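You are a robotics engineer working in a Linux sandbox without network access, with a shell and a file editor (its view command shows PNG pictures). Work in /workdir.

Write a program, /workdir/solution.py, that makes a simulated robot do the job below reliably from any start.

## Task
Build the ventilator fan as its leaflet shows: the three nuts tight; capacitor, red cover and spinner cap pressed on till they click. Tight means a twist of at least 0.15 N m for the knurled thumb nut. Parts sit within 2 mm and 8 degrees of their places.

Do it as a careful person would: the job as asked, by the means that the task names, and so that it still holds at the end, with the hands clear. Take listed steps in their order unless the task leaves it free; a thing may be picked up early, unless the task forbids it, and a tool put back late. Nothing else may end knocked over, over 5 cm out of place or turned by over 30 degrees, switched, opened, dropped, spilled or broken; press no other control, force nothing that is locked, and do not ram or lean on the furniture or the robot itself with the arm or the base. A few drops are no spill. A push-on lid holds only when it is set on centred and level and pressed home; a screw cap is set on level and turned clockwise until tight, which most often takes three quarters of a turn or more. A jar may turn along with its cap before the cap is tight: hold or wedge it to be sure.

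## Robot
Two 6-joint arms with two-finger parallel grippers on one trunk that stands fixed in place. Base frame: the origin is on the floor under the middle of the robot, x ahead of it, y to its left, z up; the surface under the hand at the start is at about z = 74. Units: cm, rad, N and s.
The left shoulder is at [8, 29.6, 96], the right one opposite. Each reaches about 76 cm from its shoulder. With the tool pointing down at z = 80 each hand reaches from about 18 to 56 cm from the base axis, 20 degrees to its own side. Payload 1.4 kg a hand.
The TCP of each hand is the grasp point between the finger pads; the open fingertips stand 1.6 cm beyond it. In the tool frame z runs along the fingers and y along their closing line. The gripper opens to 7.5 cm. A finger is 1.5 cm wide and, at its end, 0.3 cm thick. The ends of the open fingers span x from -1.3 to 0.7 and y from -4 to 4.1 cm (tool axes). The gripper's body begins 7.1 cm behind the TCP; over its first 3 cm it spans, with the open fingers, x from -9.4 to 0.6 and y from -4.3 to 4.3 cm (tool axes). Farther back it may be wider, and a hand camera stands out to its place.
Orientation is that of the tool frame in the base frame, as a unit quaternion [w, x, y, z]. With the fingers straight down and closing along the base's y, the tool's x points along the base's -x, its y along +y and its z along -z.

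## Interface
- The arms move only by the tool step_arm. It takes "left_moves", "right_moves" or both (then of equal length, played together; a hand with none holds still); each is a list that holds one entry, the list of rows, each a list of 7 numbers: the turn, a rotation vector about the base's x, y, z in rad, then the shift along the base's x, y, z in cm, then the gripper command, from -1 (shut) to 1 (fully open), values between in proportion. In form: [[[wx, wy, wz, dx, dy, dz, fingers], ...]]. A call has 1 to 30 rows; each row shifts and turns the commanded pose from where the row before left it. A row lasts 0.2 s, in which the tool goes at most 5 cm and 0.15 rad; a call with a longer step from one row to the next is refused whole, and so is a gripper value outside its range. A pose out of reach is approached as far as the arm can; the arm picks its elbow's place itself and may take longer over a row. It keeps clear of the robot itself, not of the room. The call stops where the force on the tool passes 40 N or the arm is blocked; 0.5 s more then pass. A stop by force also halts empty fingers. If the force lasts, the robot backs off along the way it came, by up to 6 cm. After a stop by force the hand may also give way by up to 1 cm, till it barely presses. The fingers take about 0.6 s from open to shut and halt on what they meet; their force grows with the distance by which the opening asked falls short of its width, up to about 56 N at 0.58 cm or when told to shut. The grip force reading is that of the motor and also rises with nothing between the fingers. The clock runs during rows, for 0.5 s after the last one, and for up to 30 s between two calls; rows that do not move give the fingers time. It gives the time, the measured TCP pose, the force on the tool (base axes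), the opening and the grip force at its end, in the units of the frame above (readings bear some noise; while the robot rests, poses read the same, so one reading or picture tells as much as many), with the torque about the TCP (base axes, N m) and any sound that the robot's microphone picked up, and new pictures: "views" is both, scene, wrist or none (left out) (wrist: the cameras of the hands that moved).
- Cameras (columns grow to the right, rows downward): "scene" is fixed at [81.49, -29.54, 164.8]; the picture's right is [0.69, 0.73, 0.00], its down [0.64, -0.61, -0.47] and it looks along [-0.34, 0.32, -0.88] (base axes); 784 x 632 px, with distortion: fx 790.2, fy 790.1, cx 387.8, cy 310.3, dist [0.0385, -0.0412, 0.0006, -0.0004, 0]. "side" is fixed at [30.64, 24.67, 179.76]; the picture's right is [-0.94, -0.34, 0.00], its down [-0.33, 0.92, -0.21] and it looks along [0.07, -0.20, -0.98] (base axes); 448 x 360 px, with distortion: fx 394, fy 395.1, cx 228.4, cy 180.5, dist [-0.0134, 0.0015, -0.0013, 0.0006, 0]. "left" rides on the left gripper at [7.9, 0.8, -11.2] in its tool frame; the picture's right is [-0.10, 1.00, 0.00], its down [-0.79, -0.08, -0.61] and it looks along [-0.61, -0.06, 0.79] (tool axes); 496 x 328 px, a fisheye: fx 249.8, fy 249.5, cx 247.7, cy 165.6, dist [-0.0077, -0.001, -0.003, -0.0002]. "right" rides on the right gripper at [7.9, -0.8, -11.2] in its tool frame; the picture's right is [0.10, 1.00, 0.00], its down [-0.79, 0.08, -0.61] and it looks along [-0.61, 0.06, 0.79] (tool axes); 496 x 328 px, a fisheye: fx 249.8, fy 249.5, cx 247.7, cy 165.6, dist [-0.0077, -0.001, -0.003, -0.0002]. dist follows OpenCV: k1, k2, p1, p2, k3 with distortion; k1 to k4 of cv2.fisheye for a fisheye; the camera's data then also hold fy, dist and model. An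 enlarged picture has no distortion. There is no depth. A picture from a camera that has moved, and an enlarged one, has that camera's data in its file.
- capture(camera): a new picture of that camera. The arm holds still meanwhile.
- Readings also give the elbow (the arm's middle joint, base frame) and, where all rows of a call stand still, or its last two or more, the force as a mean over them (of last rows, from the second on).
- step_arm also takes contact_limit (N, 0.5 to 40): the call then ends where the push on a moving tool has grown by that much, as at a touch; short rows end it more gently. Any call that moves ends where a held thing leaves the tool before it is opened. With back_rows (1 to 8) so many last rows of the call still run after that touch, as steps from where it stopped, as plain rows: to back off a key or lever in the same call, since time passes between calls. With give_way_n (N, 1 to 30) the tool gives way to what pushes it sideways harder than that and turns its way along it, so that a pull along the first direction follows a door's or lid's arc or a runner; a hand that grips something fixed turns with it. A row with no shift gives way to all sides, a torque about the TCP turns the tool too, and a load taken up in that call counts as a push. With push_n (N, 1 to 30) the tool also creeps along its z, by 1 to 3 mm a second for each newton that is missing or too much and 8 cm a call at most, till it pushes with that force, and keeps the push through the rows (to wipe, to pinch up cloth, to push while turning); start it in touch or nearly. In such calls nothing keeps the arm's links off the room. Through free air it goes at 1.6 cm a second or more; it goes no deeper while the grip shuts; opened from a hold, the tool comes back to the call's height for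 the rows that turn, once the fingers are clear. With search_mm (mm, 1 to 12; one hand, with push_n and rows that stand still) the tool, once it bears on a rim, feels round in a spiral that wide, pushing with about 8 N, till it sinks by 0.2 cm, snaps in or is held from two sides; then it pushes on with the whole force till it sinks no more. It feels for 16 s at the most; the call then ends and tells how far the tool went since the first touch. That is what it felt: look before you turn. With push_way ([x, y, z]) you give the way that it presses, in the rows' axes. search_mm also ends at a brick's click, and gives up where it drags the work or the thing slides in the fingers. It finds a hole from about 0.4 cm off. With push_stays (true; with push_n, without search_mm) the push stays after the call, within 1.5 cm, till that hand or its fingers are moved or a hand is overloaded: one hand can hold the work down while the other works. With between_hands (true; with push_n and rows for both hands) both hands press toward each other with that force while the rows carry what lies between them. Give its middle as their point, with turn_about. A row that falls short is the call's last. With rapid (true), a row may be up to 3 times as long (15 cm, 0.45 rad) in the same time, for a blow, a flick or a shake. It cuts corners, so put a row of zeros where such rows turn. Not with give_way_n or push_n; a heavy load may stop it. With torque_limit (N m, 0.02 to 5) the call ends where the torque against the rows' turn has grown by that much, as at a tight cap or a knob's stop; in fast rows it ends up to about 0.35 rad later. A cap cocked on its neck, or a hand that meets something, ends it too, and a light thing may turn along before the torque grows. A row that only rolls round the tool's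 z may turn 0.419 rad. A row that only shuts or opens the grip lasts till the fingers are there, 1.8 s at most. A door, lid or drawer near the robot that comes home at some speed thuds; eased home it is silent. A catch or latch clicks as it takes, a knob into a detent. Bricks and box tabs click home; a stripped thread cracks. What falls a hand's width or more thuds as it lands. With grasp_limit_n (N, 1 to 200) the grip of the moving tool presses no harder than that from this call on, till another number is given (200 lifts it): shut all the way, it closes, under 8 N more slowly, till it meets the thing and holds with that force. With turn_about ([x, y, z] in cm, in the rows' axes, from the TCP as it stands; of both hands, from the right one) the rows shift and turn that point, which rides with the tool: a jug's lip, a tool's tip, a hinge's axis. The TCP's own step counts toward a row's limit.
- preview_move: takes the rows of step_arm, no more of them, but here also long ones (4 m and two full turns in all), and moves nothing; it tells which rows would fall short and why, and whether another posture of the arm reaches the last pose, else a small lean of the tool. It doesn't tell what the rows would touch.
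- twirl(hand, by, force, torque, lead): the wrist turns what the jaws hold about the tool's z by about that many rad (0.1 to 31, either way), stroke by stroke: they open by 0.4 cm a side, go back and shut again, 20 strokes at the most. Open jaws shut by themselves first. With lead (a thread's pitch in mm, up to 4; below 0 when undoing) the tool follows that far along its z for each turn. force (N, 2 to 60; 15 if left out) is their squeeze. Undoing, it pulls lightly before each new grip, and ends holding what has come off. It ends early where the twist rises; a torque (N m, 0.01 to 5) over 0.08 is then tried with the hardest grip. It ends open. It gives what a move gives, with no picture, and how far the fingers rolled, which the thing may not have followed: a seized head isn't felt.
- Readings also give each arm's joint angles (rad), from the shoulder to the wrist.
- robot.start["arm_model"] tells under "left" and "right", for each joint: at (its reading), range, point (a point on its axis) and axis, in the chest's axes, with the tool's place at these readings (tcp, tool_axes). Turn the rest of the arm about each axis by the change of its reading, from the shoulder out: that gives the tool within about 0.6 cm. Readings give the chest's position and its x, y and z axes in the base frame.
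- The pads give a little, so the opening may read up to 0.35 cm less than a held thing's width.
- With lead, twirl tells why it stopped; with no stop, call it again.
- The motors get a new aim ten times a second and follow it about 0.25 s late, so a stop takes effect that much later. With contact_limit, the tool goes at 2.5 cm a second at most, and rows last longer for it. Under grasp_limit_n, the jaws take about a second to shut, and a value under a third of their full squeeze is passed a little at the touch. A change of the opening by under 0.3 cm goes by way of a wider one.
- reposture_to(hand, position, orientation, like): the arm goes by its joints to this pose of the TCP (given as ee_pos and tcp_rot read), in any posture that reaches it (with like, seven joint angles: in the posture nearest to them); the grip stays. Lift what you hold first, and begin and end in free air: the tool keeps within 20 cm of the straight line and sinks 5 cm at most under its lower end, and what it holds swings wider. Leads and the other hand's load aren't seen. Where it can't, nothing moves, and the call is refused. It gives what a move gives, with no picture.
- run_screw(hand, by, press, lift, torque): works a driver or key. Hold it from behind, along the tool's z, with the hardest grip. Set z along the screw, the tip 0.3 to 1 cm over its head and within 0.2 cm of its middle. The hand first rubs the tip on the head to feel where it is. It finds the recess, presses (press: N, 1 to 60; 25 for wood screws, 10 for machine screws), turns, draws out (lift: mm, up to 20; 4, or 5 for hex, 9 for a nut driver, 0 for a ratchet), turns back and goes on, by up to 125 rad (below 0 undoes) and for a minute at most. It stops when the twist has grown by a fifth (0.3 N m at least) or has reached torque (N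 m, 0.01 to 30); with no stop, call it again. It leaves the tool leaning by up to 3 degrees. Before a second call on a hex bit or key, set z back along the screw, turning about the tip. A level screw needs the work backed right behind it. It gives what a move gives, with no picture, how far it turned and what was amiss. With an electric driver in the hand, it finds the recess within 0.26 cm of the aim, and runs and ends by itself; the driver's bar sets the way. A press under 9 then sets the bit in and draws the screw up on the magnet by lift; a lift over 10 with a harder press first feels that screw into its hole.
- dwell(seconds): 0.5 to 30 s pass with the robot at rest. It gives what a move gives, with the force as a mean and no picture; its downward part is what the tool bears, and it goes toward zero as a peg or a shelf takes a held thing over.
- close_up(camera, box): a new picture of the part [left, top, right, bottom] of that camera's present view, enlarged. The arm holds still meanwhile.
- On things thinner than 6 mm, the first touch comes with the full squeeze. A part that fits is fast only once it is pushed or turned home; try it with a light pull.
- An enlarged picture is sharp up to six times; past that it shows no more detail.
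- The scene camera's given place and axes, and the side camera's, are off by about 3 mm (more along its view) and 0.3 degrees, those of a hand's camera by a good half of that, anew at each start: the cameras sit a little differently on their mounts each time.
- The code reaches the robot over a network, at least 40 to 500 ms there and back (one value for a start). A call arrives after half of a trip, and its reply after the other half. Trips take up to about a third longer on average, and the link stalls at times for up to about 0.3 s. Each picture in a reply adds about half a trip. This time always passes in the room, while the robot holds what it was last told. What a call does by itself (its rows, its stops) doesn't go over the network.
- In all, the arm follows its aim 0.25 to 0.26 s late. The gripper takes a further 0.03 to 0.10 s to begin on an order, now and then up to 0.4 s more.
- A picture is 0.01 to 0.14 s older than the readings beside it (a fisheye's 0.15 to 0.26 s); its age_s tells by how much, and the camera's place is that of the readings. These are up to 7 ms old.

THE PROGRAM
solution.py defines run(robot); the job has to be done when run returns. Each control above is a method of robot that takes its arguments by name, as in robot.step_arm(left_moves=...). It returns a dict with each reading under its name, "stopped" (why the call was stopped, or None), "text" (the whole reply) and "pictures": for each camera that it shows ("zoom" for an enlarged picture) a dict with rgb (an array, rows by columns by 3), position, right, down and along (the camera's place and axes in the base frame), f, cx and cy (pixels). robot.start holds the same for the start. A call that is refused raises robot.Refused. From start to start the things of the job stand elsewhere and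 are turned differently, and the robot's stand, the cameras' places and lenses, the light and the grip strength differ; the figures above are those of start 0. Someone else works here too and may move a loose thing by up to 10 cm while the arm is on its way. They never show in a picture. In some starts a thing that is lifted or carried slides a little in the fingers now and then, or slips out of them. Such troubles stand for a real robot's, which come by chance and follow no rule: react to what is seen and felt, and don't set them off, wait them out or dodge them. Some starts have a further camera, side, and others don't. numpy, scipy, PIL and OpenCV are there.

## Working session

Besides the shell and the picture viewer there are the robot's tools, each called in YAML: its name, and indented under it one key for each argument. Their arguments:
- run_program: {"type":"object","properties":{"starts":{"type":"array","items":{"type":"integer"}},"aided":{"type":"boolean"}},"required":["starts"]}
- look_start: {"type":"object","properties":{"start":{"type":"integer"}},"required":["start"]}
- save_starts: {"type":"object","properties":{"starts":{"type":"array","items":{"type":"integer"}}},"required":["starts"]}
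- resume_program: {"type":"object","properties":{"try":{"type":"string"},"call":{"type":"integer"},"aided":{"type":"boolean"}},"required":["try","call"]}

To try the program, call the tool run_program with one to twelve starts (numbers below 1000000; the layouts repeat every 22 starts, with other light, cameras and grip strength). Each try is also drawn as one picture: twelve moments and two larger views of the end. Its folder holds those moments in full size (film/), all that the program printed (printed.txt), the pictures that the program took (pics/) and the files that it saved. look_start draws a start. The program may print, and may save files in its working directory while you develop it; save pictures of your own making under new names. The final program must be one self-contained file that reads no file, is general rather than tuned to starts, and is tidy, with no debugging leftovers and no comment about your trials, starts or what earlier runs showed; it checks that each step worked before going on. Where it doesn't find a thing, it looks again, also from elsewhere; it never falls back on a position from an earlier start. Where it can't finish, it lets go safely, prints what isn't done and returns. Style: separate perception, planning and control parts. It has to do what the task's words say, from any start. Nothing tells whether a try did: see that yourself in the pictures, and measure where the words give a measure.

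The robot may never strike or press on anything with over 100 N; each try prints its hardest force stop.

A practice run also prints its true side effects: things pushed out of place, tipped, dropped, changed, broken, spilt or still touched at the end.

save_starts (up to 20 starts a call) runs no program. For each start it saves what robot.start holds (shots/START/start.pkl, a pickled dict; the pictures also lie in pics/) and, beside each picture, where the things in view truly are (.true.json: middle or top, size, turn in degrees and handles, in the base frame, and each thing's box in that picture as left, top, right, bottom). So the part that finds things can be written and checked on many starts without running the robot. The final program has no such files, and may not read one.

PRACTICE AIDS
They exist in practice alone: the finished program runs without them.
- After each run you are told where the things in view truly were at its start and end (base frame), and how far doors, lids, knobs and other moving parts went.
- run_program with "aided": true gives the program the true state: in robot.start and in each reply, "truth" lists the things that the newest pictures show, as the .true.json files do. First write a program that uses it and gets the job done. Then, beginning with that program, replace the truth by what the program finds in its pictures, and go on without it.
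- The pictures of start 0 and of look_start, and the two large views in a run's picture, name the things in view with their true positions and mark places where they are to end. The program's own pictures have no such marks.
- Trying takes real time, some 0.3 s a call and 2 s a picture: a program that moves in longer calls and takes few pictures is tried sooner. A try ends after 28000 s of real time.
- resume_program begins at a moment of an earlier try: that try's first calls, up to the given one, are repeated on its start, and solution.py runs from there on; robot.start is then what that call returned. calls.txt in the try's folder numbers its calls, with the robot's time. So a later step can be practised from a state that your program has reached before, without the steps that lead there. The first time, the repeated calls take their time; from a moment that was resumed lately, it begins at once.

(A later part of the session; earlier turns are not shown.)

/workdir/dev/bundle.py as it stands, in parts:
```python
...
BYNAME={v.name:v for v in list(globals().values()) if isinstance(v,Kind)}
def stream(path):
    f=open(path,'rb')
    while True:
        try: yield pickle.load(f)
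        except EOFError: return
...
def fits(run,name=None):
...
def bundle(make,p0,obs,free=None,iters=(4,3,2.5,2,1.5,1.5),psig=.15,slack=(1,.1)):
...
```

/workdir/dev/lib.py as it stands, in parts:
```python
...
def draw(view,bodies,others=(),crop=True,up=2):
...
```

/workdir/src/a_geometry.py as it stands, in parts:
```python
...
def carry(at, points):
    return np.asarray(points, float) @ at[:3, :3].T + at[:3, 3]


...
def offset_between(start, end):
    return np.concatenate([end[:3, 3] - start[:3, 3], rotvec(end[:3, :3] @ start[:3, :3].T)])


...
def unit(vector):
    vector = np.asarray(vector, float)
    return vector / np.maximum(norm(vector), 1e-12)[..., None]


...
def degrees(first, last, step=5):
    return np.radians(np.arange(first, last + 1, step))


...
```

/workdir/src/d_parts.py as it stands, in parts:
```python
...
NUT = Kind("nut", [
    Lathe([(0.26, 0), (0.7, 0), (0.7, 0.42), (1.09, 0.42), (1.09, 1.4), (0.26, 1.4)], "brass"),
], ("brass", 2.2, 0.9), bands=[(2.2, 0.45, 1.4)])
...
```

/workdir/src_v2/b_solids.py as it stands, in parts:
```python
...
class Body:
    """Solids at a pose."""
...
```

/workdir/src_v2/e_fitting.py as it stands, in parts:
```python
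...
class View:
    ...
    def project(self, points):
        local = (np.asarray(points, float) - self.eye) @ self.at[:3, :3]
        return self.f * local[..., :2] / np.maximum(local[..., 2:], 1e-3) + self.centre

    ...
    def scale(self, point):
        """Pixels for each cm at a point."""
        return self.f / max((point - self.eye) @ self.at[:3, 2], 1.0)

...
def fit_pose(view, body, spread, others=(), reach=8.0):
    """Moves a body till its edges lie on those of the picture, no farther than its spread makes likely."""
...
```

```bash
cd /workdir && for k in 136 137 139 142 143; do echo == $k; awk '/fit step:nut/{f=1} f' runs/013_start$k/trace.txt | cut -c1-170 | grep -vE "fit frame|File|Trace|\^|~|^    " | sed -e 's/ frame \[/ f[/' | awk '/turn 2.[0-9]* False False/{c++; if(c%5!=1) next} 1' | tail -32; done; cat dev/calls.py
```

```text
== 136
482 726 fit step:nut
482 726  take Fitting R nut[ 53.  -12.5  74. ] cost 0.5 tilt0 w2.2 o3.8
484 731   fit nut s0.32 sh1.00 d [ 0.02 -0.21 -0.  ] [ 0. -0. -0.] chi0
488 736   close_in 3 [ 0.22  0.17 -0.05] 0.4
491 738   fit nut s0.27 sh0.78 d [0.15 0.04 0.03] [-1.   0.4  0. ] chi2
491 738   fit nut s0.41 sh0.82 d [ 0.21  0.42 -0.43] [ 2.3 -0.8 -0. ] chi2
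491 738  held w2.10 [-0.24 -0.54  0.51 -0.04  0.02  0.  ]
491 738  set_in Fitting R nut[ 52.9 -12.9  75.3] cost 1.5 tilt0 w2.2 o3.8
492 741   pass_gate 0.93 0.45
493 741    fit nut s0.38 sh0.81 d [ 0.  0. -0.] [ 0. -0. -0.] chi0
501 750    close_in 7 [0.02 0.14 0.1 ] 0.7
502 751    lower 0.45 -> True
502 751      h 0.42 F [0.2, 1.4, 1.6]
502 751  let_go R
504 754  screw_on
512 764    close_in 6 [0.04 0.03 0.12] 0.7
512 764   reach_nut -> 2.97
513 768   turn 2.97 False False turns 0.47 w0.00 T [-0.06, -0.01, 0.08] F [4.4, 2.0, 3.8] e [-0.21 -0.05  0.12] f[33.04 -4.01] 86.3
515 771  survey
IndexError: list index out of range

== 137
499 776 fit step:nut
499 776  take Fitting R nut[ 38.8 -18.5  74. ] cost 0.4 tilt0 w2.2 o3.8
501 782   fit nut s0.40 sh1.00 d [ 0.14 -0.16  0.02] [-0.  0.  0.] chi0
504 786   close_in 3 [-0.07 -0.   -0.01] 0.3
507 789   fit nut s0.29 sh0.84 d [0.04 0.07 0.01] [-0.2  0.5 -0. ] chi1
507 789   fit nut s0.42 sh0.85 d [ 0.28  0.15 -0.3 ] [ 0.7 -2.2 -0. ] chi1
507 789  held w2.08 [-0.14 -0.09  0.31 -0.01  0.03 -0.  ]
507 789  set_in Fitting R nut[ 38.8 -18.8  75.3] cost 1.4 tilt0 w2.2 o3.8
508 792   pass_gate 0.93 0.45
509 792    fit nut s0.42 sh0.85 d [ 0.01  0.01 -0.02] [ 0.1 -0.3 -0. ] chi0
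515 799    close_in 5 [0.02 0.07 0.02] 0.4
516 800    lower 0.45 -> True
516 800      h 0.46 F [-0.1, -1.0, 2.2]
516 800  let_go R
518 803  screw_on
525 818    close_in 4 [-0.04  0.04 -0.02] 0.3
525 818   reach_nut -> 2.97
526 822   turn 2.97 False False turns 0.47 w0.41 T [-0.04, 0.02, 0.06] F [-2.9, 5.5, 3.3] e [-0.1  -0.05  0.44] f[35.01 -0.06] -2.7
528 826  survey
IndexError: list index out of range

== 139
556 813   fit nut s0.37 sh0.69 d [-0.3   0.17 -0.01] [-0.  0. -0.] chi0
556 813   fit nut s0.13 sh1.00 d [-2.51  2.18 -0.06] [-0. -0. -0.] chi32
556 813   fit nut s0.40 sh0.69 d [-0.17  0.15 -0.08] [0.  0.1 0. ] chi0
559 817   close_in 3 [-0.13 -0.07 -0.11] 0.6
563 821   fit nut s0.29 sh0.86 d [0.18 0.07 0.13] [ 0.1 -3.9  0. ] chi3
563 821   fit nut s0.29 sh0.87 d [0.28 0.07 0.09] [ 0.1 -4.2  0. ] chi1
563 821  held w2.07 [ 0.09 -0.06  0.03 -0.01  0.06  0.  ]
563 821  put_down L [45.5 29.5 74. ]
565 824   fit nut s0.28 sh0.86 d [ 0.01 -0.   -0.01] [ 0. -0.  0.] chi0
565 824   fit nut s0.28 sh0.86 d [ 0.05 -0.   -0.04] [-0.   0.1  0. ] chi0
568 828   close_in 3 [ 0.17 -0.07 -0.04] 0.3
569 829   let_go L
572 832   fit nut s0.36 sh1.00 d [ 0.65  0.09 -0.01] [-0.   0.1 -0. ] chi3
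572 832  take Fitting L nut[46.  29.6 74. ] cost 0.3 tilt0 w2.2 o3.8
574 835   fit nut s0.34 sh1.00 d [ 0.02  0.09 -0.15] [0.1 0.  0. ] chi1
577 839   close_in 3 [ 0.07 -0.02  0.01] 0.2
580 841   fit nut s0.32 sh0.81 d [0.09 0.08 0.03] [-0.   0.5 -0. ] chi1
580 841   fit nut s0.42 sh0.83 d [ 0.42  0.01 -0.4 ] [-0.  -1.5 -0. ] chi1
580 841  held w2.08 [-0.43 -0.01  0.39 -0.    0.03 -0.  ]
580 841  set_in Fitting L nut[45.5 29.7 75.1] cost 1.3 tilt0 w2.2 o3.8
581 845   pass_gate 0.93 0.45
582 845    fit nut s0.39 sh0.82 d [-0.01 -0.01 -0.04] [ 2.2  2.1 -0. ] chi1
587 850    close_in 4 [-0.11 -0.05 -0.08] 0.2
588 851    lower 0.45 -> True
588 851      h 0.45 F [-1.7, 1.3, 1.0]
588 851  let_go L
590 854  screw_on
596 864    close_in 4 [-0.01 -0.03 -0.07] 0.1
596 864   reach_nut -> 2.97
599 870  survey
IndexError: list index out of range

== 142
494 668 fit step:nut
494 668  take Fitting L nut[48.2 33.  74. ] cost 0.3 tilt0 w2.2 o3.8
497 676   fit nut s0.40 sh1.00 d [0.01 0.33 0.08] [ 0. -0.  0.] chi0
500 680   close_in 3 [ 0.02 -0.07 -0.06] 0.3
503 682   fit nut s0.30 sh0.67 d [ 0.03 -0.05 -0.03] [ 0. -0.  0.] chi0
503 682   fit nut s0.37 sh0.80 d [ 0.16 -0.07 -0.22] [-0.4  2.1  0. ] chi1
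503 682  held w2.05 [-0.04  0.05  0.09  0.    0.    0.  ]
503 682  set_in Fitting L nut[47.9 33.3 75.2] cost 1.4 tilt0 w2.2 o3.8
504 686   pass_gate 0.93 0.45
505 686    fit nut s0.33 sh0.79 d [-0.03 -0.04 -0.01] [ 1.6  1.7 -0. ] chi1
505 686    fit nut s0.39 sh0.69 d [ 0.08 -0.11 -0.21] [ 1.5  1.5 -0. ] chi0
511 692    close_in 5 [-0.06  0.1  -0.07] 0.3
512 694     wiggle 6
513 697     wiggle 9
514 700    lower 0.45 -> False
514 700      h 0.76 F [-2.8, 3.7, 1.0]
516 702    fit nut s0.33 sh0.79 d [ 0.    0.   -0.01] [0.1 0.1 0. ] chi0
516 702    fit nut s0.41 sh0.80 d [ 0.21 -0.17 -0.34] [-0.9 -1.1  0. ] chi1
520 706    close_in 3 [ 0.01 -0.06  0.18] 0.1
521 707    lower 0.45 -> True
521 707      h 0.40 F [1.1, -0.8, 3.6]
521 707  let_go L
523 709  screw_on
530 718    close_in 5 [-0.04  0.03 -0.02] 0.7
530 718   reach_nut -> 2.97
531 722   turn 2.97 False False turns 0.47 w0.02 T [0.01, 0.06, -0.01] F [0.8, -2.8, 1.3] e [-0.2   0.18  0.13] f[35.03 -0.11] -2.7
533 725  survey
IndexError: list index out of range

== 143
488 716 fit step:nut
488 716  take Fitting L nut[33.8 27.4 74. ] cost 0.4 tilt0 w2.2 o3.8
491 723   fit nut s0.33 sh1.00 d [ 0.13 -0.19  0.01] [0.1 0.  0. ] chi1
494 727   close_in 3 [-0.15  0.   -0.01] 0.4
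497 730   fit nut s0.30 sh0.65 d [ 0.05 -0.02  0.  ] [0.2 0.9 0. ] chi0
497 730   fit nut s0.38 sh0.67 d [ 0.25 -0.08 -0.26] [-0.1 -0.9  0. ] chi1
497 730  held w2.04 [-0.08  0.04  0.27  0.01  0.01 -0.01]
497 730  set_in Fitting L nut[33.7 27.3 75.5] cost 1.4 tilt0 w2.2 o3.8
498 735   pass_gate 0.93 0.45
499 735    fit nut s0.35 sh0.67 d [ 0.02 -0.02 -0.02] [-0.2 -0.1 -0. ] chi0
503 740    close_in 3 [0.02 0.06 0.07] 0.1
504 741    lower 0.45 -> True
504 741      h 0.20 F [1.1, -0.7, -0.6]
504 741  let_go L
506 744  screw_on
514 754    close_in 6 [ 0.06 -0.06 -0.05] 0.4
514 754   reach_nut -> 2.97
515 758   turn 2.97 False False turns 0.47 w2.08 T [-0.28, -0.04, 0.04] F [-2.9, 6.4, 2.0] e [-0.2 -0.  -0. ] f[32.6 -4.1] -29.8
529 794   turn 2.97 False False turns 2.82 w2.06 T [0.0, 0.08, 0.02] F [1.1, -2.0, 0.3] e [-0.27  0.02 -0.12] f[32.59 -4.11] -29.7
541 828   turn 2.97 False False turns 5.17 w2.04 T [0.03, -0.02, 0.04] F [2.6, -3.8, -2.8] e [-0.19  0.07 -0.24] f[32.59 -4.12] -29.7
547 850   turn 2.00 True False turns 5.96 w2.09 T [0.0, 0.07, 0.12] F [-0.7, 1.4, 4.1] e [-0.16 -0.16  0.07] f[32.6  -4.13] -29.7
554 864   turn 2.00 True False turns 6.28 w0.00 T [-0.06, -0.01, 0.04] F [0.1, 0.4, 3.0] e [ 1.72 -1.45  3.82] f[32.19 -4.13] -29.9
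558 874  survey
IndexError: list index out of range

import sys;exec(open('/workdir/dev/bundle.py').read())
run,h,a,b=sys.argv[1],sys.argv[2],int(sys.argv[3]),int(sys.argv[4])
R=list(stream(f'/workdir/runs/{run}/replies.pkl'))
for n in range(a,b+1):
    c,k,r=R[n-1]
    if h+'_ee_pos' not in r: print(n,c);continue
    m=np.array(k[h+'_moves'][0]) if h+'_moves' in k else np.zeros((0,7))
    print(n,c[:5],len(m),m[:,3:6].sum(0),np.degrees(m[:,:3].sum(0)).round(1),{a:b for a,b in k.items() if 'moves' not in a and a!='push_way'} or '',r['t'],r[h+'_ee_pos'],r[h+'_ft_force'],r[h+'_wrist_torque'][2],r[h+'_gripper_width'],r['stopped'] or '')
```

```bash
cd /workdir && export OPENBLAS_NUM_THREADS=1; python dev/calls.py 013_start132 left 423 437; python - <<'E'
import sys;exec(open('/workdir/dev/bundle.py').read())
R=list(stream('/workdir/runs/013_start132/replies.pkl'))
for n in (427,428,434,435): print(n,[l for l in R[n-1][2]['text'].split('\n') if not l.startswith(('right','chest'))])
E
cat dev/bundle.py; cat src/f_calibration.py
```

```text
423 step_ 2 [-0.1   0.12 -0.12] [ 0.2  0.2 -0.1]  709.3 [36.67, -5.3, 82.32] [10.7, -10.9, -0.3] -0.03 3.46 
424 step_ 12 [-0.09  0.11 -0.17] [  -0.2   -4.9 -159.9] {'torque_limit': 0.24, 'rapid': True} 713.0 [36.81, -5.15, 82.42] [1.7, -1.9, 0.1] 0.07 2.08 
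425 step_ 11 [ 0.09 -0.11  0.14] [  0.2   4.9 159.9] {'rapid': True} 716.2 [36.68, -5.24, 82.21] [2.7, -2.9, 0.2] -0.01 3.47 
426 close_up
427 step_ 19 [-0.12  0.13 -0.21] [  -0.1   -3.4 -114.3] {'torque_limit': 0.24, 'push_n': 6} 726.2 [36.67, -5.15, 81.95] [-2.8, 1.9, 9.8] 0.23 2.05 
428 step_ 10 [0. 0. 0.] [0. 0. 0.] {'push_n': 1} 729.0 [36.67, -5.14, 81.99] [-4.0, 2.8, 7.0] 0.18 2.02 
429 step_ 9 [ 0.14 -0.08  1.52] [  0.1   3.4 114.5] {'rapid': True} 732.2 [38.17, -6.23, 81.26] [-4.9, 3.6, -1.4] -0.03 3.44 
430 close_up
431 step_ 3 [-1.4   0.87  0.77] [ 2.2  2.5 -0.5]  734.0 [37.99, -6.23, 81.59] [3.1, -2.8, -3.0] -0.06 3.43 
432 step_ 3 [-1.26  0.81  0.57] [ 2.2  2.6 -0.5]  735.4 [35.31, -4.41, 82.7] [0.9, -0.4, 0.0] -0.03 3.48 
433 step_ 3 [ 0.93 -0.63 -0.31] [-1.5 -2.1  0.2]  736.7 [35.2, -4.23, 82.62] [-2.0, 1.5, 0.2] 0.02 3.41 
434 step_ 19 [-0.5   0.05 -0.22] [  -0.1   -3.4 -114.8] {'torque_limit': 0.24, 'push_n': 6} 741.5 [34.64, -3.74, 78.58] [-1.1, 1.4, 1.1] 0.05 0.01 
435 step_ 10 [0. 0. 0.] [0. 0. 0.] {'push_n': 1} 744.2 [34.54, -3.72, 78.01] [0.2, 0.9, 2.1] 0.02 0.01 
436 step_ 2 [0. 0. 0.] [0. 0. 0.]  750.1 [33.62, -2.86, 78.26] [-3.3, 2.4, 4.9] -0.04 2.26 
437 step_ 8 [ 0.58 -1.13  6.87] [-2.5 -1.8 -0.4]  752.5 [34.46, -3.74, 80.73] [-0.5, 2.8, -11.3] 0.2 2.82 
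427 ['t: 726.2', 'left_ee_pos: [36.67, -5.15, 81.95]', 'left_tcp_rot: [0.019, 0.849, 0.528, -0.015]', 'left_ft_force: [-2.8, 1.9, 9.8]', 'left_wrist_torque: [-0.22, -0.08, 0.23]', 'left_gripper_width: 2.05', 'left_grasp_force: 56.3', 'left_joint angles: [0.925, 0.925, 0.0, 1.115, 1.066, 1.538, -1.101]', 'left_elbow: [19.63, 11.34, 111.67]', "left joints allow a turn about the tool's z of: [0.873, -3.316]"]
428 ['t: 729.0', 'left_ee_pos: [36.67, -5.14, 81.99]', 'left_tcp_rot: [0.019, 0.85, 0.526, -0.015]', 'left_ft_force: [-4.0, 2.8, 7.0]', 'left_mean force: [-2.01, 1.24, 6.27]', 'left_wrist_torque: [-0.19, 0.0, 0.18]', 'left_gripper_width: 2.02', 'left_grasp_force: 55.9', 'left_joint angles: [0.927, 0.925, 0.0, 1.115, 1.068, 1.538, -1.108]', 'left_elbow: [19.99, 11.75, 111.93]', "left joints allow a turn about the tool's z of: [0.873, -3.316]"]
434 ['t: 741.5', 'left_ee_pos: [34.64, -3.74, 78.58]', 'left_tcp_rot: [0.013, 0.861, 0.508, 0.023]', 'left_ft_force: [-1.1, 1.4, 1.1]', 'left_wrist_torque: [0.07, 0.07, 0.05]', 'left_gripper_width: 0.01', 'left_grasp_force: 39.4', 'left_joint angles: [0.972, 0.88, 0.0, 1.356, 0.878, 1.614, -1.103]', 'left_elbow: [18.57, 11.71, 113.04]', "left joints allow a turn about the tool's z of: [0.873, -3.316]"]
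435 ['t: 744.2', 'left_ee_pos: [34.54, -3.72, 78.01]', 'left_tcp_rot: [0.013, 0.861, 0.508, 0.023]', 'left_ft_force: [0.2, 0.9, 2.1]', 'left_mean force: [-0.04, 0.42, 3.11]', 'left_wrist_torque: [-0.06, -0.03, 0.02]', 'left_gripper_width: 0.01', 'left_grasp_force: 39.0', 'left_joint angles: [0.974, 0.885, 0.0, 1.37, 0.859, 1.614, -1.103]', 'left_elbow: [18.79, 11.72, 112.85]', "left joints allow a turn about the tool's z of: [0.873, -3.316]"]
exec(open('/workdir/dev/lib.py').read())
from scipy.spatial import cKDTree
BYNAME={v.name:v for v in list(globals().values()) if isinstance(v,Kind)}
def stream(path):
    f=open(path,'rb')
    while True:
        try: yield pickle.load(f)
        except EOFError: return
def zoom_files(run):
    ns=[k+1 for k,r in enumerate(stream(f'/workdir/runs/{run}/replies.pkl')) if r[0]=='close_up']
    fs=sorted(glob.glob(f'/workdir/runs/{run}/pics/*_zoom.png'),key=lambda p:int(os.path.basename(p).split('_')[0]))
    return dict(zip(ns,fs))
def fits(run,name=None):
    out=[];files=zoom_files(run)
    for e in stream(f'/workdir/runs/{run}/fits.pkl'):
        if name and e['name']!=[name]: continue
        p=files.get(e['n'])
        if p is None: continue
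        rgb=cv2.imread(p)[...,::-1].copy()
        e['view']=View(dict(rgb=rgb,f=e['f'],cx=e['c'][0],cy=e['c'][1]),e['cam'])
        e['others']=[Thing(BYNAME[n],a) if isinstance(n,str) else gripper_body(a,n/10) for n,a in e['others']]
        out.append(e)
    return out
def bundle(make,p0,obs,free=None,iters=(4,3,2.5,2,1.5,1.5),psig=.15,slack=(1,.1)):
    free=free or list(p0);p=dict(p0);SP=spread_of(*slack)
    for rad in iters:
        S=make(p);n=len(free);A=np.eye(n)/psig**2;b=-np.array([p[k]-p0[k] for k in free])/psig**2
        DS=[make({**p,k:p[k]+1e-4}) for k in free];sc=[]
        for o in obs:
            v,oth=o['view'],o['others'];sp_=o.get('sp',SP)
            f=fit_pose([v],Body(S,o['at']),o.get('anchor',o['at']),sp_,oth,reach=rad);at=o['at']=f.at;sc.append(f.score)
            e=Edges(v,Body(S,at),oth);eye=carry(inverse(at),v.eye);sp=6/v.scale(at[:3,3])
            if len(e.points)<8: continue
            allp=lambda S_:np.concatenate([x[0] for s in S_ for x in s.edges(eye,sp)])
            P=allp(S);idx=cKDTree(P).query(e.points)[1]
            world,nr,off,worth=e.match(at,rad)
            loc=(world-v.eye)@v.at[:3,:3];d=loc[:,2:]
            sl=np.hstack([nr,-(nr*loc[:,:2]).sum(1,keepdims=True)/d])*v.f/d@v.at[:3,:3].T
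            Jp=np.hstack([sl,np.cross(world-at[:3,3],sl)]);Jd=np.zeros((len(idx),n))
            for j,D in enumerate(DS):
                Q=allp(D)
                if Q.shape==P.shape:
                    dq=(Q-P)[idx]/1e-4;dq[norm(dq)>30]=0;Jd[:,j]=((dq@at[:3,:3].T)*sl).sum(1)
            w=e.weights*worth**2/(1+(off/(.6*rad))**2)**2/(2+rad**2)
            H=Jp.T*w@Jp+np.linalg.inv(sp_);C=Jd.T*w@Jp
            A+=Jd.T*w@Jd-C@np.linalg.solve(H,C.T);b+=Jd.T@(w*off)
            v.tensors.clear()
        dx=np.linalg.solve(A,b)
        for k,x in zip(free,dx): p[k]+=x
        print(rad,'score %.3f'%np.mean(sc))
    sd=np.sqrt(np.diag(np.linalg.inv(A)))
    print(' '.join('%s=%.3f(%d)'%(k,p[k],s*1000) for k,s in zip(free,sd)))
    return p
# ======================================================================================
# Perception: where a hand truly is
# ======================================================================================

class Calibration:
    """Learns from the hand's pictures how the true hand lies off its readings (a Kalman filter).

    The state: joint offsets, sag of the level joints, the base's error, the camera mount's error,
    and the error in the pose of the thing last seen.
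    """

    OFFSETS, SAG, BASE, MOUNT, THING = slice(0, 6), slice(6, 9), slice(9, 15), slice(15, 21), slice(21, 27)

    def __init__(self, linkage, mount):
        self.linkage, self.mount = linkage, mount
        self.state = np.zeros(27)
        self.state[self.SAG] = 0.002
        self.spread = np.diag(np.square([0.05] * 6 + [0.0015] * 3 + [1.0, 1.0, 0.15] + [0.002] * 3
                                        + [0.15] * 3 + [0.003] * 3 + [1] * 6))
        self.last_seen = None

    def _bent(self, q, state):
        return state[self.OFFSETS] + np.r_[0, state[self.SAG] * self.linkage.loads(q), 0, 0]

    def _stand(self, state):
        return nudged(pose(None, self.linkage.base), state[self.BASE]) @ pose(None, -self.linkage.base)

    def tool(self, q, state=None):
        state = self.state if state is None else state
        return self._stand(state) @ self.linkage.tool(q + self._bent(q, state))

    def lens(self, state=None):
        """The camera's pose in the tool's frame."""
        return nudged(self.mount, (self.state if state is None else state)[self.MOUNT])

    def readings(self, tool, margin=0.02):
        """The joint readings at which the true tool has a pose; None if it is out of reach."""
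        true = self.linkage.joints(inverse(self._stand(self.state)) @ tool)
        if true is None or limit_margin(true) < margin:
            return None
        q = true - self._bent(true - self.state[self.OFFSETS], self.state)
        return q if limit_margin(q) >= margin else None

    def _as_seen(self, q, state):
        """The last seen thing's pose from the camera."""
        return inverse(self.tool(q, state) @ self.lens(state)) @ nudged(self.last_seen, state[self.THING])

    def _slopes(self, q, state, camera):
        here = camera @ self._as_seen(q, state)
        return here, np.column_stack([offset_between(here, camera @ self._as_seen(q, state + 1e-5 * step)) / 1e-5
                                      for step in np.eye(len(state))])

    def regard(self, at, spread):
        """Makes a thing the subject of the next pictures."""
        self.last_seen, self.state[self.THING] = at, 0
        self.spread[self.THING], self.spread[:, self.THING] = 0, 0
        self.spread[self.THING, self.THING] = spread

    def expect(self, q, noise):
        """The camera's pose, where the subject should appear, and the spread of that."""
        camera = self.tool(q) @ self.lens()
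        here, slopes = self._slopes(q, self.state, camera)
        return camera, here, slopes @ self.spread @ slopes.T + noise

    def learn(self, q, camera, fit, noise):
        """Takes in where the subject did appear, and gives its pose."""
        state = self.state
        for _ in range(3):
            here, slopes = self._slopes(q, state, camera)
            expected = slopes @ self.spread @ slopes.T + noise
            gain = self.spread @ slopes.T @ np.linalg.inv(expected)
            state = self.state + gain @ (offset_between(here, fit.at) + slopes @ (state - self.state))
        kept = np.eye(len(state)) - gain @ slopes
        self.state, self.spread = state, kept @ self.spread @ kept.T + gain @ (noise + fit.spread) @ gain.T
        return nudged(self.last_seen, state[self.THING])


def resting_spread(thing):
    """How a thing at rest may lie off its pose."""
    error, spin = thing.error, 0.3 * thing.error if thing.kind.period else 1e-3
    if thing.tilt < 0.1:
        return spread_of([error, error, 0.06], [0.002, 0.002, spin / max(1, thing.kind.radius / 2)])
    pivot = thing.middle - thing.at[:3, 3]
    if abs(thing.tilt - np.pi / 2) < 0.1:
        return spread_of([error, error, 0.08], [0.02, 0.02, 0.15], pivot=pivot)
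    return spread_of([error, error, 0.25], 0.2, pivot=pivot)


def model_noise(thing, eye):
    """The error that a model's own flaws leave in a fitted pose."""
    sight = thing.middle - eye
    flaw = 0.015 / max(thing.kind.radius, thing.kind.height / 3)
    axes = rot(swing(EZ, unit(sight)))
    return spread_of([0.02, 0.02, flaw * norm(sight)], flaw, axes, thing.middle - thing.at[:3, 3])


def locate(calibration, shot, thing, opening, others, least, again):
    """Corrects a thing's pose, and the calibration, from a hand's picture. It tells whether the thing is there."""
    picture, q = shot
    if thing.rival is not None:
        thing.at = max((thing.at, thing.rival), key=lambda at: sight(
            calibration, shot, Body(thing.solids, at), resting_spread(thing), opening, others).score)
        thing.rival = None
    if not again:
        calibration.regard(thing.at, resting_spread(thing))
    noise = model_noise(thing, picture["position"]) + again * spread_of(0.06, 0.002)
    camera, expected, spread = calibration.expect(q, noise)
    others = [gripper_body(calibration.tool(q), opening), *others]
    fit = search_pose(View(picture, camera), Body(thing.solids, expected), spread, others)
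    offset = offset_between(expected, fit.at)
    if fit.score < least or fit.share < 0.15 or offset @ np.linalg.solve(spread, offset) > 40:
        return False
    thing.move_to(calibration.learn(q, camera, fit, noise))
    thing.error = 0.25
    return True


def sight(calibration, shot, body, spread, opening, others):
    """Fits a body to a hand's picture and leaves the calibration as it is."""
    picture, q = shot
    tool = calibration.tool(q)
    return search_pose(View(picture, tool @ calibration.lens()), body, spread, [gripper_body(tool, opening), *others])


def locate_held(calibration, shot, thing, hold, opening, others):
    """The tool's pose in the frame of the thing that it holds; None if the picture does not show it."""
    tool = calibration.tool(shot[1])
    expected = tool @ inverse(hold)
    pinch = carry(tool, EZ) - expected[:3, 3]
    fits = []
    for slide in (1, 3.5):
        spread = spread_of([0.15 * slide, 0.1, 0.15 * slide], [0.01, 0.06 * slide, 0.01], tool[:3, :3], pinch)
        fits.append(sight(calibration, shot, Body(thing.solids, expected), spread, opening, others))
        if fits[0].score > 0.35:
            break
    fit = fits[-1] if fits[-1].score > 1.25 * fits[0].score else fits[0]
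    return inverse(fit.at) @ tool if fit.score > 0.17 else None
```

```bash
cd /workdir && export OPENBLAS_NUM_THREADS=1; sed -i "s/gripper_body(a,n\/10) for n,a in e\['others'\]\]/gripper_body(a,n\/10) for n,a in e['others'] if n is not None]/" dev/bundle.py; cat dev/data.py | head -30; python - <<'E'
exec(open('/workdir/dev/bundle.py').read())
ims=[]
for run,n in (('013_start136',491),('013_start137',507),('013_start139',580),('013_start142',503)):
    es=[e for e in fits(run,'nut') if e['n']==n]
    v=es[0]['view'];c=v.project(carry(es[0]['at'],NUT.middle));h=int(2.2*v.scale(es[0]['at'][:3,3]))
    row=[]
    for at in (None,es[0]['at'],es[1]['at']):
        im=draw(v,[] if at is None else [Body(NUT.solids,at)],es[0]['others'][:1],crop=False,up=2)
        row.append(cv2.resize(cv2.getRectSubPix(im,(4*h,4*h),tuple(2*c)),(320,320),interpolation=cv2.INTER_AREA))
    ims.append(np.vstack(row))
cv2.imwrite('v/a.jpg',np.hstack(ims)[...,::-1])
E
```

```text
import pickle,cv2,numpy as np
def load(run):
    L=pickle.load(open(f'/workdir/runs/{run}/log.pkl','rb'))
    for e in L:
        e['pic']['rgb']=cv2.imdecode(e['pic'].pop('png'),1)[...,::-1].copy()
    return L
def sheet(ims,name,cols=3,size=None,labels=None):
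    ims=[np.ascontiguousarray(i) for i in ims]
    if size: ims=[cv2.resize(i,(size,int(size*i.shape[0]/i.shape[1])),interpolation=cv2.INTER_AREA if size<i.shape[1] else cv2.INTER_CUBIC) for i in ims]
    H=max(i.shape[0] for i in ims);W=max(i.shape[1] for i in ims)
    rows=(len(ims)+cols-1)//cols;out=np.zeros((H*rows,W*cols,3),np.uint8)
    for k,i in enumerate(ims):
        if i.ndim==2: i=np.dstack([i]*3)
        i=i.copy()
        if labels: cv2.putText(i,str(labels[k]),(4,16),0,.5,(255,255,0),1,cv2.LINE_AA)
        out[k//cols*H:k//cols*H+i.shape[0],k%cols*W:k%cols*W+i.shape[1]]=i
    cv2.imwrite('/workdir/v/'+name+'.jpg',out[...,::-1],[1,92])
```

View /workdir/v/a.jpg

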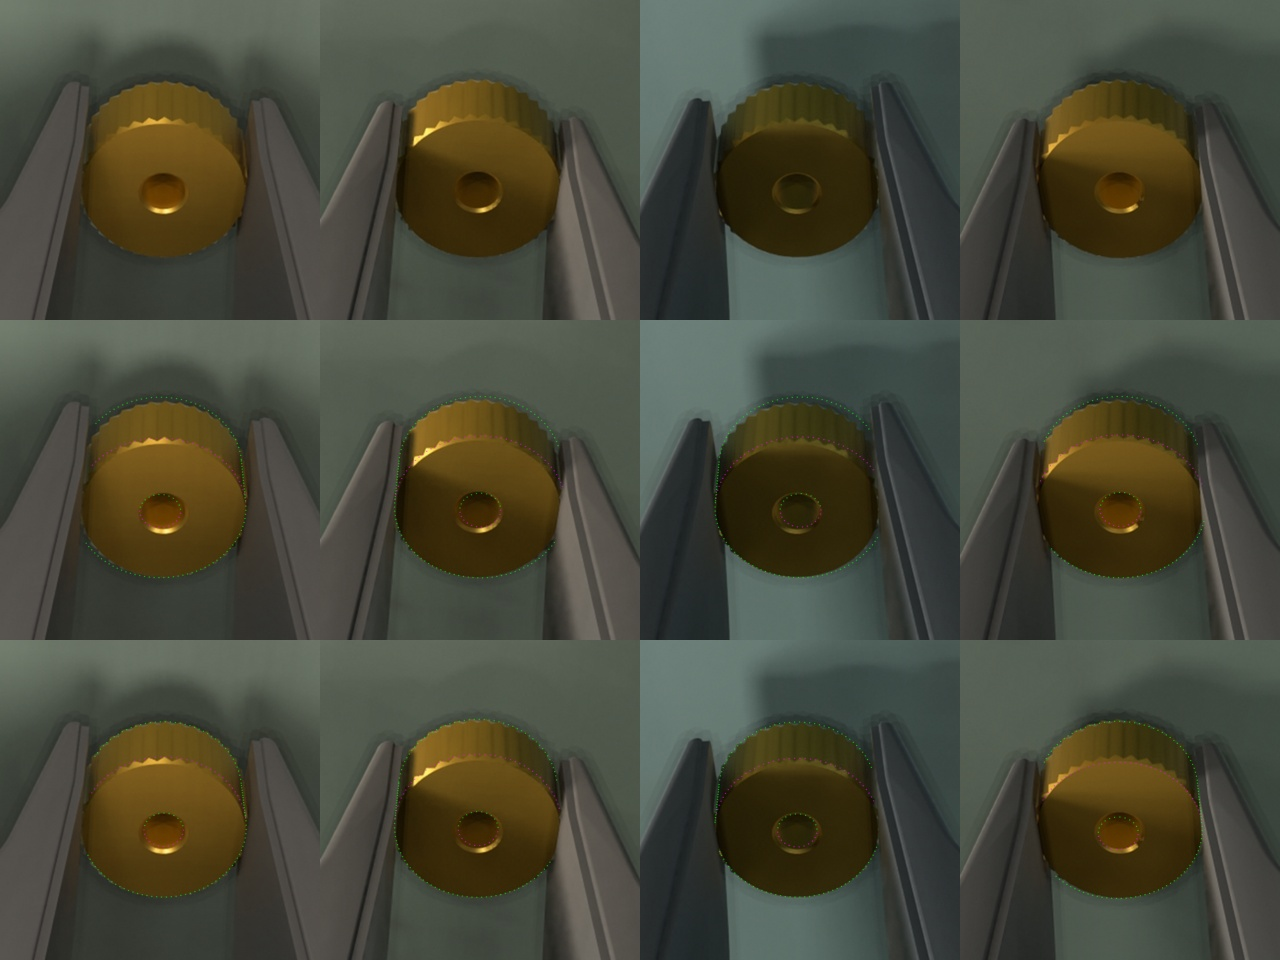

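```bash
cd /workdir && cat src/e_fitting.py; sed -n 1,75p src/b_solids.py
```

```text
# ======================================================================================
# Perception: pictures, and models fitted to their edges
# ======================================================================================

class View:
    """An undistorted picture and the pose of its camera (x right, y down, z along the view)."""

    def __init__(self, picture, at=None):
        self.rgb, self.f = picture["rgb"], picture["f"]
        self.centre = np.array([picture["cx"], picture["cy"]])
        self.size = np.array(self.rgb.shape[1::-1])
        self.at = camera_pose(picture) if at is None else at
        self.tensors = {}

    @property
    def eye(self):
        return self.at[:3, 3]

    def project(self, points):
        local = (np.asarray(points, float) - self.eye) @ self.at[:3, :3]
        return self.f * local[..., :2] / np.maximum(local[..., 2:], 1e-3) + self.centre

    def rays(self, pixels):
        flat = (np.asarray(pixels, float) - self.centre) / self.f
        return unit(flat @ self.at[:3, :2].T + self.at[:3, 2])

    def at_height(self, pixels, z):
        rays = self.rays(pixels)
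        return self.eye + rays * ((z - self.eye[2]) / rays[..., 2:])

    def shows(self, pixels, margin=3):
        return ((pixels >= margin) & (pixels < self.size - 1 - margin)).all(-1)

    def scale(self, point):
        """Pixels for each cm at a point."""
        return self.f / max((point - self.eye) @ self.at[:3, 2], 1.0)

    def around(self, pixel, half, most=np.inf):
        """The part of the view round a pixel, made smaller where it would be over so many pixels wide."""
        low = np.clip(np.round(pixel - half), 0, self.size - 32).astype(int)
        (left, top), (right, bottom) = low, np.maximum(pixel + half, low + 32).astype(int)
        scale = min(1.0, most / (2 * half))
        rgb = cv2.resize(self.rgb[top:bottom, left:right], None, fx=scale, fy=scale, interpolation=cv2.INTER_AREA)
        cx, cy = (self.centre - low + 0.5) * scale - 0.5
        return View({"rgb": rgb, "f": self.f * scale, "cx": cx, "cy": cy}, self.at)

    def tensor(self, blur):
        """The structure tensor of the colour gradients, and the brightness around."""
        if blur not in self.tensors:
            image = cv2.GaussianBlur(self.rgb.astype(np.float32), (0, 0), blur)
            grey = cv2.transform(image, np.full((1, 3), 1 / 3))
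            image = cv2.transform(image, 1.8 * np.eye(3) - 0.8 / 3)
            gx, gy = (cv2.Sobel(image, cv2.CV_32F, *d, scale=blur / 8) for d in ((1, 0), (0, 1)))
            products = [cv2.transform(p, np.full((1, 3), 1 / 3)) for p in (gx * gx, gx * gy, gy * gy)]
            self.tensors[blur] = cv2.merge(products + [cv2.GaussianBlur(grey, (0, 0), 2 * blur) + 24])
        return self.tensors[blur]

    def edge_strength(self, pixels, normals, blur):
        """The step in colour across the normals, and its worth from 0 to 1.

        pixels has one row of places for each normal.
        """
        pixels = pixels.astype(np.float32)
        xx, xy, yy, level = cv2.split(cv2.remap(self.tensor(blur), pixels, None, cv2.INTER_LINEAR))
        nx, ny = normals.astype(np.float32).T[..., None]
        across = xx * nx * nx + 2 * xy * nx * ny + yy * ny * ny
        step = np.sqrt(np.maximum(across - 4 * (xx + yy - across), 0))
        return step, step / (step + 0.07 * level + 1e-6)


def camera_pose(picture):
    axes = np.column_stack([picture["right"], picture["down"], picture["along"]])
    return pose(Rotation.from_matrix(axes).as_matrix(), picture["position"])


class Edges:
    """Points on the edges of a body that one view shows, in the body's own frame."""

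    def __init__(self, view, body, others=(), pitch=6.0):
        self.view = view
        spacing = pitch / view.scale(body.at[:3, 3])
        eye = carry(inverse(body.at), view.eye)
        found = [edge for solid in body.solids for edge in solid.edges(eye, spacing)]
        points, tangents, weights = (np.concatenate(column) for column in zip(*found))
        keep = weights > 0
        points, tangents, weights = points[keep], tangents[keep], weights[keep]
        world = carry(body.at, points)
        rays, lengths = unit(world - view.eye), norm(world - view.eye)
        keep = body.cast(view.eye, rays)[0] > lengths - 0.12
        whole = weights[keep].sum()
        keep &= view.shows(view.project(world))
        for other in others:
            keep[keep] = other.cast(view.eye, rays[keep])[0] > lengths[keep] - 0.12
        self.points, self.tangents, self.weights = points[keep], tangents[keep], weights[keep]
        self.share = self.weights.sum() / max(whole, 1e-9)

    def in_picture(self, at):
        world = carry(at, self.points)
        pixels = self.view.project(world)
        along = unit(self.view.project(world + 0.01 * self.tangents @ at[:3, :3].T) - pixels)
        return world, pixels, along[:, ::-1] * [1, -1]

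    def match(self, at, reach):
        """For each point the offset to the likeliest edge along its normal, and that edge's worth."""
        world, pixels, normals = self.in_picture(at)
        blur = 0.9 if reach < 5 else 1.6
        stride = max(1.0, reach / 8)
        offsets = np.arange(-int(2 * reach / stride) - 1, int(2 * reach / stride) + 2) * stride
        step, worth = self.view.edge_strength(pixels[:, None] + offsets[:, None] * normals[:, None], normals, blur)
        before, here, after = step[:, :-2], step[:, 1:-1], step[:, 2:]
        worth = worth[:, 1:-1] * ((here >= before) & (here > after))
        best = (worth * np.exp(-0.5 * (offsets[1:-1] / reach) ** 2)).argmax(1)
        pick = np.arange(len(best)), best
        bend = np.minimum(before[pick] - 2 * here[pick] + after[pick], -1e-9)
        fraction = np.clip(0.5 * (before[pick] - after[pick]) / bend, -0.5, 0.5)
        return world, normals, offsets[1:-1][best] + stride * fraction, worth[pick]

    def score(self, at, tolerance=1.5):
        """From 0 to 1: how well the picture bears the edges out."""
        if not len(self.points):
            return 0.0
        _, _, offsets, worth = self.match(at, tolerance)
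        return float((self.weights * worth * np.exp(-0.5 * (offsets / tolerance) ** 2)).sum() / self.weights.sum())

    def best_shifts(self, at, reach, count=1):
        """The shifts in the picture, up to reach pixels, at which the edges fit best."""
        _, pixels, normals = self.in_picture(at)
        some = slice(None, None, max(1, len(pixels) // 160))
        pixels, normals, weights = pixels[some], normals[some], self.weights[some]
        steps = np.arange(-int(reach / 3), int(reach / 3) + 1) * 3.0
        shifts = np.stack(np.meshgrid(steps, steps), -1).reshape(-1, 2)
        scores = weights @ self.view.edge_strength(pixels[:, None] + shifts, normals, 1.6)[1] / weights.sum()
        found = []
        for _ in range(count):
            best = scores.argmax()
            found.append((scores[best], shifts[best]))
            scores[norm(shifts - shifts[best]) < 8] = -1
        return found


class Fit:
    def __init__(self, at, score, share, spread):
        self.at, self.score, self.share, self.spread = at, score, share, spread


def fit_pose(view, body, spread, others=(), reach=8.0):
    """Moves a body till its edges lie on those of the picture, no farther than its spread makes likely."""
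    at, stiffness = body.at, np.linalg.inv(spread)
    radii = [radius for radius in reach * 0.7 ** np.arange(12) if radius > 1.6] + [1.5, 1.5]
    for step, radius in enumerate(radii):
        if step in (0, len(radii) // 2):
            edges = Edges(view, Body(body.solids, at), others)
            if len(edges.points) < 6:
                return Fit(at, 0.0, 0.0, spread)
        world, normals, offsets, worth = edges.match(at, radius)
        local = (world - view.eye) @ view.at[:3, :3]
        depth = local[:, 2:]
        slopes = np.hstack([normals, -(normals * local[:, :2]).sum(1, keepdims=True) / depth])
        slopes = slopes * view.f / depth @ view.at[:3, :3].T
        slopes = np.hstack([slopes, np.cross(world - at[:3, 3], slopes)])
        away, move = offset_between(body.at, at), np.zeros(6)
        for _ in range(4):
            misses = (offsets - slopes @ move) / (0.6 * radius)
            trust = edges.weights * worth ** 2 / (1 + misses ** 2) ** 2 / (2 + radius ** 2)
            system = slopes.T * trust @ slopes + stiffness
            move = np.linalg.solve(system, slopes.T @ (trust * offsets) - stiffness @ away)
        at = nudged(at, move)
    return Fit(at, edges.score(at), edges.share, np.linalg.inv(system))


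def search_pose(view, body, spread, others=()):
    """As fit_pose, for a body that may appear many pixels off."""
    edges = Edges(view, body, others)
    if len(edges.points) < 8:
        return Fit(body.at, 0.0, 0.0, spread)
    middle = carry(body.at, edges.points.mean(0))
    moves = np.vstack([np.eye(3), np.cross(np.eye(3), middle - body.at[:3, 3])])
    slopes = (view.project(middle + 0.01 * moves) - view.project(middle)).T / 0.01
    in_picture = slopes @ spread @ slopes.T
    reach = np.clip(3 * np.sqrt(np.linalg.eigvalsh(in_picture)[-1]), 9, 130)
    starts = [nudged(body.at, spread @ slopes.T @ np.linalg.solve(in_picture, shift))
              for _, shift in edges.best_shifts(body.at, reach, 3)]
    fits = [fit_pose(view, Body(body.solids, start), spread, others) for start in starts]
    return max(fits, key=lambda fit: fit.score * min(1, fit.share / edges.share))


# ======================================================================================
# Solids: they give the edges that a camera sees, ray hits and distances
# ======================================================================================

def strung(corners, spacing):
    """Points along the line through some corners."""
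    return np.vstack([np.linspace(a, b, 1 + int(norm(b - a) / spacing), endpoint=False)
                      for a, b in itertools.pairwise(corners)])


class Lathe:
    """A solid of revolution about a vertical axis. The profile (r, z) runs anticlockwise."""

    def __init__(self, profile, colour, x=0.0, y=0.0, smooth=(), blind=(), weight=1.0):
        self.profile = np.array(profile, float)
        self.colours = [colour] * len(profile) if isinstance(colour, str) else list(colour)
        self.origin = np.array([x, y, 0.0])
        self.smooth, self.blind, self.weight = set(smooth), set(blind), weight
        self.steps = np.roll(self.profile, -1, 0) - self.profile
        self.normals = unit(self.steps[:, ::-1] * [1, -1])
        (self.bore, self.low), (self.radius, self.high) = self.profile.min(0), self.profile.max(0)
        self.middle = self.origin + EZ * (self.low + self.high) / 2
        self.reach = np.hypot(self.radius, (self.high - self.low) / 2)

    def edges(self, eye, spacing):
        eye = eye - self.origin
        for k, (r, z) in enumerate(self.profile):
            if r < 0.05 or k in self.blind:
                continue
            angles = np.linspace(0, 2 * np.pi, max(10, int(2 * np.pi * r / spacing)), endpoint=False)
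            out = np.stack([np.cos(angles), np.sin(angles), 0 * angles], 1)
            points = out * r + EZ * z
            sight = eye - points
            before, after = (((out * n[0] + EZ * n[1]) * sight).sum(1) > 0
                             for n in (self.normals[k - 1], self.normals[k]))
            weights = np.where(before != after, 1.0, 0.0 if k in self.smooth else 0.5 * before)
            yield points + self.origin, np.cross(EZ, out), weights * self.weight
        across, bearing = np.hypot(*eye[:2]), np.arctan2(eye[1], eye[0])
        for (r, z), step, normal in zip(self.profile, self.steps, self.normals):
            if normal[0] < 0.3:
                continue
            cosine = (normal[0] * r + normal[1] * (z - eye[2])) / (normal[0] * max(across, 1e-6))
            count = int(norm(step) / spacing + 0.5)
            if abs(cosine) >= 1 or not count:
                continue
            along = (np.arange(count)[:, None] + 0.5) / count
            for angle in (bearing + np.arccos(cosine), bearing - np.arccos(cosine)):
                out = np.array([np.cos(angle), np.sin(angle), 0])
                way = out * step[0] + EZ * step[1]
                yield (self.origin + out * r + EZ * z + along * way, np.tile(unit(way), (count, 1)),
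                       np.full(count, self.weight))

    def cast(self, eye, rays):
        """Distance along each unit ray to its first hit, and the index of the face hit."""
        eye = eye - self.origin
        (r, z), (dr, dz) = self.profile.T, self.steps.T
        flat = np.abs(dz) < 1e-6
        slope = dr / np.where(flat, 1, dz)
        base, rise = r + slope * (eye[2] - z), rays[:, 2:]
        square, mixed = (rays[:, :2] ** 2).sum(1)[:, None], (rays[:, :2] @ eye[:2])[:, None]
        a, b, c = square - (slope * rise) ** 2, mixed - base * slope * rise, eye[:2] @ eye[:2] - base ** 2
        with np.errstate(all="ignore"):
            root = np.sqrt(b * b - a * c)
            best = np.full(a.shape, np.inf)
            for t in ((-b - root) / a, (-b + root) / a):
                part = (eye[2] + t * rise - z) / dz
                best = np.where(~flat & (t > 0) & (part >= 0) & (part <= 1) & (t < best), t, best)
            t = (z - eye[2]) / rise
            part = (np.sqrt(square * t * t + 2 * mixed * t + eye[:2] @ eye[:2]) - r) / dr
            best = np.where(flat & (t > 0) & (part >= 0) & (part <= 1), t, best)
        return best.min(1), best.argmin(1)

    def distance(self, points):
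        points = points - self.origin
        r = np.hypot(points[..., 0], points[..., 1])
```

```bash
cd /workdir && export OPENBLAS_NUM_THREADS=1; python - <<'E'
s=open('dev/bundle.py').read()
s=s.replace("f=fit_pose([v],Body(S,o['at']),o.get('anchor',o['at']),sp_,oth,reach=rad)","f=fit_pose(v,Body(S,o.get('anchor',o['at'])),sp_,oth,reach=max(rad,6) if 'anchor' in o else rad)")
s+='''
def held_fits(run):
    """first held fit after each grip: (entry, tool)"""
    out=[];tr=[l.split() for l in open(f'/workdir/runs/{run}/trace.txt')];ns={int(l[0]) for l in tr if len(l)>2 and l[2]=='held'}
    seen=set()
    for e in stream(f'/workdir/runs/{run}/fits.pkl'):
        if e['n'] in ns and e['n'] not in seen and e['name']:
            seen.add(e['n']);out.append(e)
    return out
'''
open('dev/bundle.py','w').write(s)
E
python - <<'E'
exec(open('/workdir/dev/bundle.py').read())
D={}
for d in sorted(glob.glob('runs/013*')):
    run=os.path.basename(d)
    for e in held_fits(run):
        tool=e['others'][0][1];k=BYNAME[e['name'][0]]
        if tool[2,2]>-.95: continue
        m0,m1=carry(e['prior'],k.middle),carry(e['at'],k.middle);s=unit(m0-e['cam'][:3,3])
        D.setdefault(k.name,[]).append(np.r_[(m1-m0)@tool[:3,:3],(m1-m0)@s,np.degrees(offset_between(e['prior'],e['at'])[3:]@tool[:3,1]),e['score']])
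for k,v in D.items(): v=np.array(v);print('%-14s'%k,len(v),'mean xyz,los,pitch,score',v.mean(0),'sd',v.std(0))
E
grep -E "held|SETBACK|fit end shield|fit (tube|bear|stator|rotor|nylon|cap|fuse|red)" runs/013_start140/trace.txt | awk '/held|SETBACK/ || /chi([3-9]|[1-9][0-9])/' | cut -c1-120
```

```text
frame          12 mean xyz,los,pitch,score [ 0.04 -0.01 -0.05 -0.06 -0.52  0.45] sd [0.06 0.06 0.08 0.07 0.61 0.02]
capacitor      12 mean xyz,los,pitch,score [-0.07  0.03  0.01  0.04 -0.43  0.49] sd [0.05 0.08 0.07 0.05 0.35 0.05]
fuse carrier   16 mean xyz,los,pitch,score [-0.05 -0.02  0.    0.03  0.11  0.51] sd [0.06 0.07 0.05 0.03 0.99 0.07]
red cover      10 mean xyz,los,pitch,score [ 0.04  0.01 -0.11 -0.11  1.69  0.6 ] sd [0.07 0.06 0.09 0.1  0.65 0.03]
tube           32 mean xyz,los,pitch,score [-0.04  0.01  0.    0.02  0.06  0.4 ] sd [0.07 0.05 0.06 0.04 0.62 0.05]
bearing        19 mean xyz,los,pitch,score [-0.06  0.01  0.    0.03 -0.48  0.4 ] sd [0.08 0.06 0.06 0.05 0.84 0.04]
stator         11 mean xyz,los,pitch,score [-0.07 -0.   -0.05 -0.   -0.76  0.39] sd [0.05 0.06 0.08 0.06 0.33 0.07]
nylon spacer   9 mean xyz,los,pitch,score [-0.03  0.    0.02  0.03 -0.83  0.34] sd [0.07 0.04 0.05 0.03 0.95 0.06]
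end shield     8 mean xyz,los,pitch,score [-0.04 -0.01 -0.04 -0.01 -0.29  0.48] sd [0.07 0.06 0.1  0.07 0.19 0.02]
nut            8 mean xyz,los,pitch,score [-0.07  0.01 -0.    0.03  1.13  0.32] sd [0.05 0.08 0.03 0.01 0.75 0.04]
rotor          6 mean xyz,los,pitch,score [-0.02  0.02 -0.11 -0.08  0.63  0.43] sd [0.05 0.04 0.03 0.02 0.46 0.02]
spinner cap    1 mean xyz,los,pitch,score [ 0.05  0.05 -0.18 -0.17  1.58  0.46] sd [0. 0. 0. 0. 0. 0.]
39 64  held w6.64 [-0.11  0.11 -0.08 -0.   -0.    0.  ]
56 86  held w2.36 [-0.06 -0.06 -0.09 -0.   -0.   -0.  ]
72 106  held w2.38 [-0.11 -0.03 -0.07 -0.    0.01 -0.  ]
91 135   fit fuse carrier s0.52 sh0.63 d [ 1.66 -1.3   0.02] [0.  0.  3.2] chi13
100 145  held w1.08 [-0.11 -0.04 -0.49 -0.   -0.03 -0.  ]
116 163  held w1.12 [-0.23 -0.03 -0.07  0.   -0.01 -0.  ]
156 222   fit red cover s0.64 sh0.80 d [-0.09 -0.01  0.27] [-0.9  2.4  0.2] chi4
156 222  held w3.83 [-0.03  0.03 -0.2  -0.04 -0.   -0.  ]
182 258  held w1.04 [-0.04 -0.04  0.04 -0.    0.01  0.  ]
215 302  held w1.09 [-0.06 -0.11 -0.02  0.01 -0.   -0.  ]
252 351  held w1.07 [-0.09 -0.09 -0.11 -0.    0.01 -0.  ]
278 389  held w2.27 [-0.04  0.15 -0.24  0.02 -0.    0.  ]
300 419   fit stator s0.24 sh0.94 d [-0.51 -0.4  -0.75] [-0.1  0.3  0. ] chi4
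300 419  held w5.12 [ 0.54  0.43  0.8   0.   -0.01  0.  ]
310 431   fit stator s0.43 sh1.00 d [0.71 0.14 0.02] [-0.  -0.   0.1] chi5
319 441  held w5.94 [ 0.04  0.   -0.1  -0.01  0.01  0.  ]
343 474  held w0.71 [-0.07 -0.02 -0.07 -0.   -0.01 -0.  ]
381 523  held w1.38 [-0.02 -0.09 -0.   -0.   -0.02  0.  ]
389 533   fit nylon spacer s0.50 sh1.00 d [ 0.59 -0.06  0.13] [-0.1 -0.1 -0. ] chi3
398 545  held w1.36 [ 0.02 -0.06 -0.11  0.    0.04 -0.  ]
418 572   fit bearing s0.45 sh0.48 d [ 0.98 -1.26  0.01] [0. 0. 0.] chi7
424 578  held w2.27 [-0.16  0.04  0.01  0.01  0.02  0.  ]
470 641  held w3.10 [ 0.03 -0.06  0.09 -0.   -0.    0.01]
471 643   !! step_arm stopped in row 7 (right hand): the held thing left the tool; the commanded pose is now the measure
471 643   SETBACK the end shield slipped out of the fingers
```

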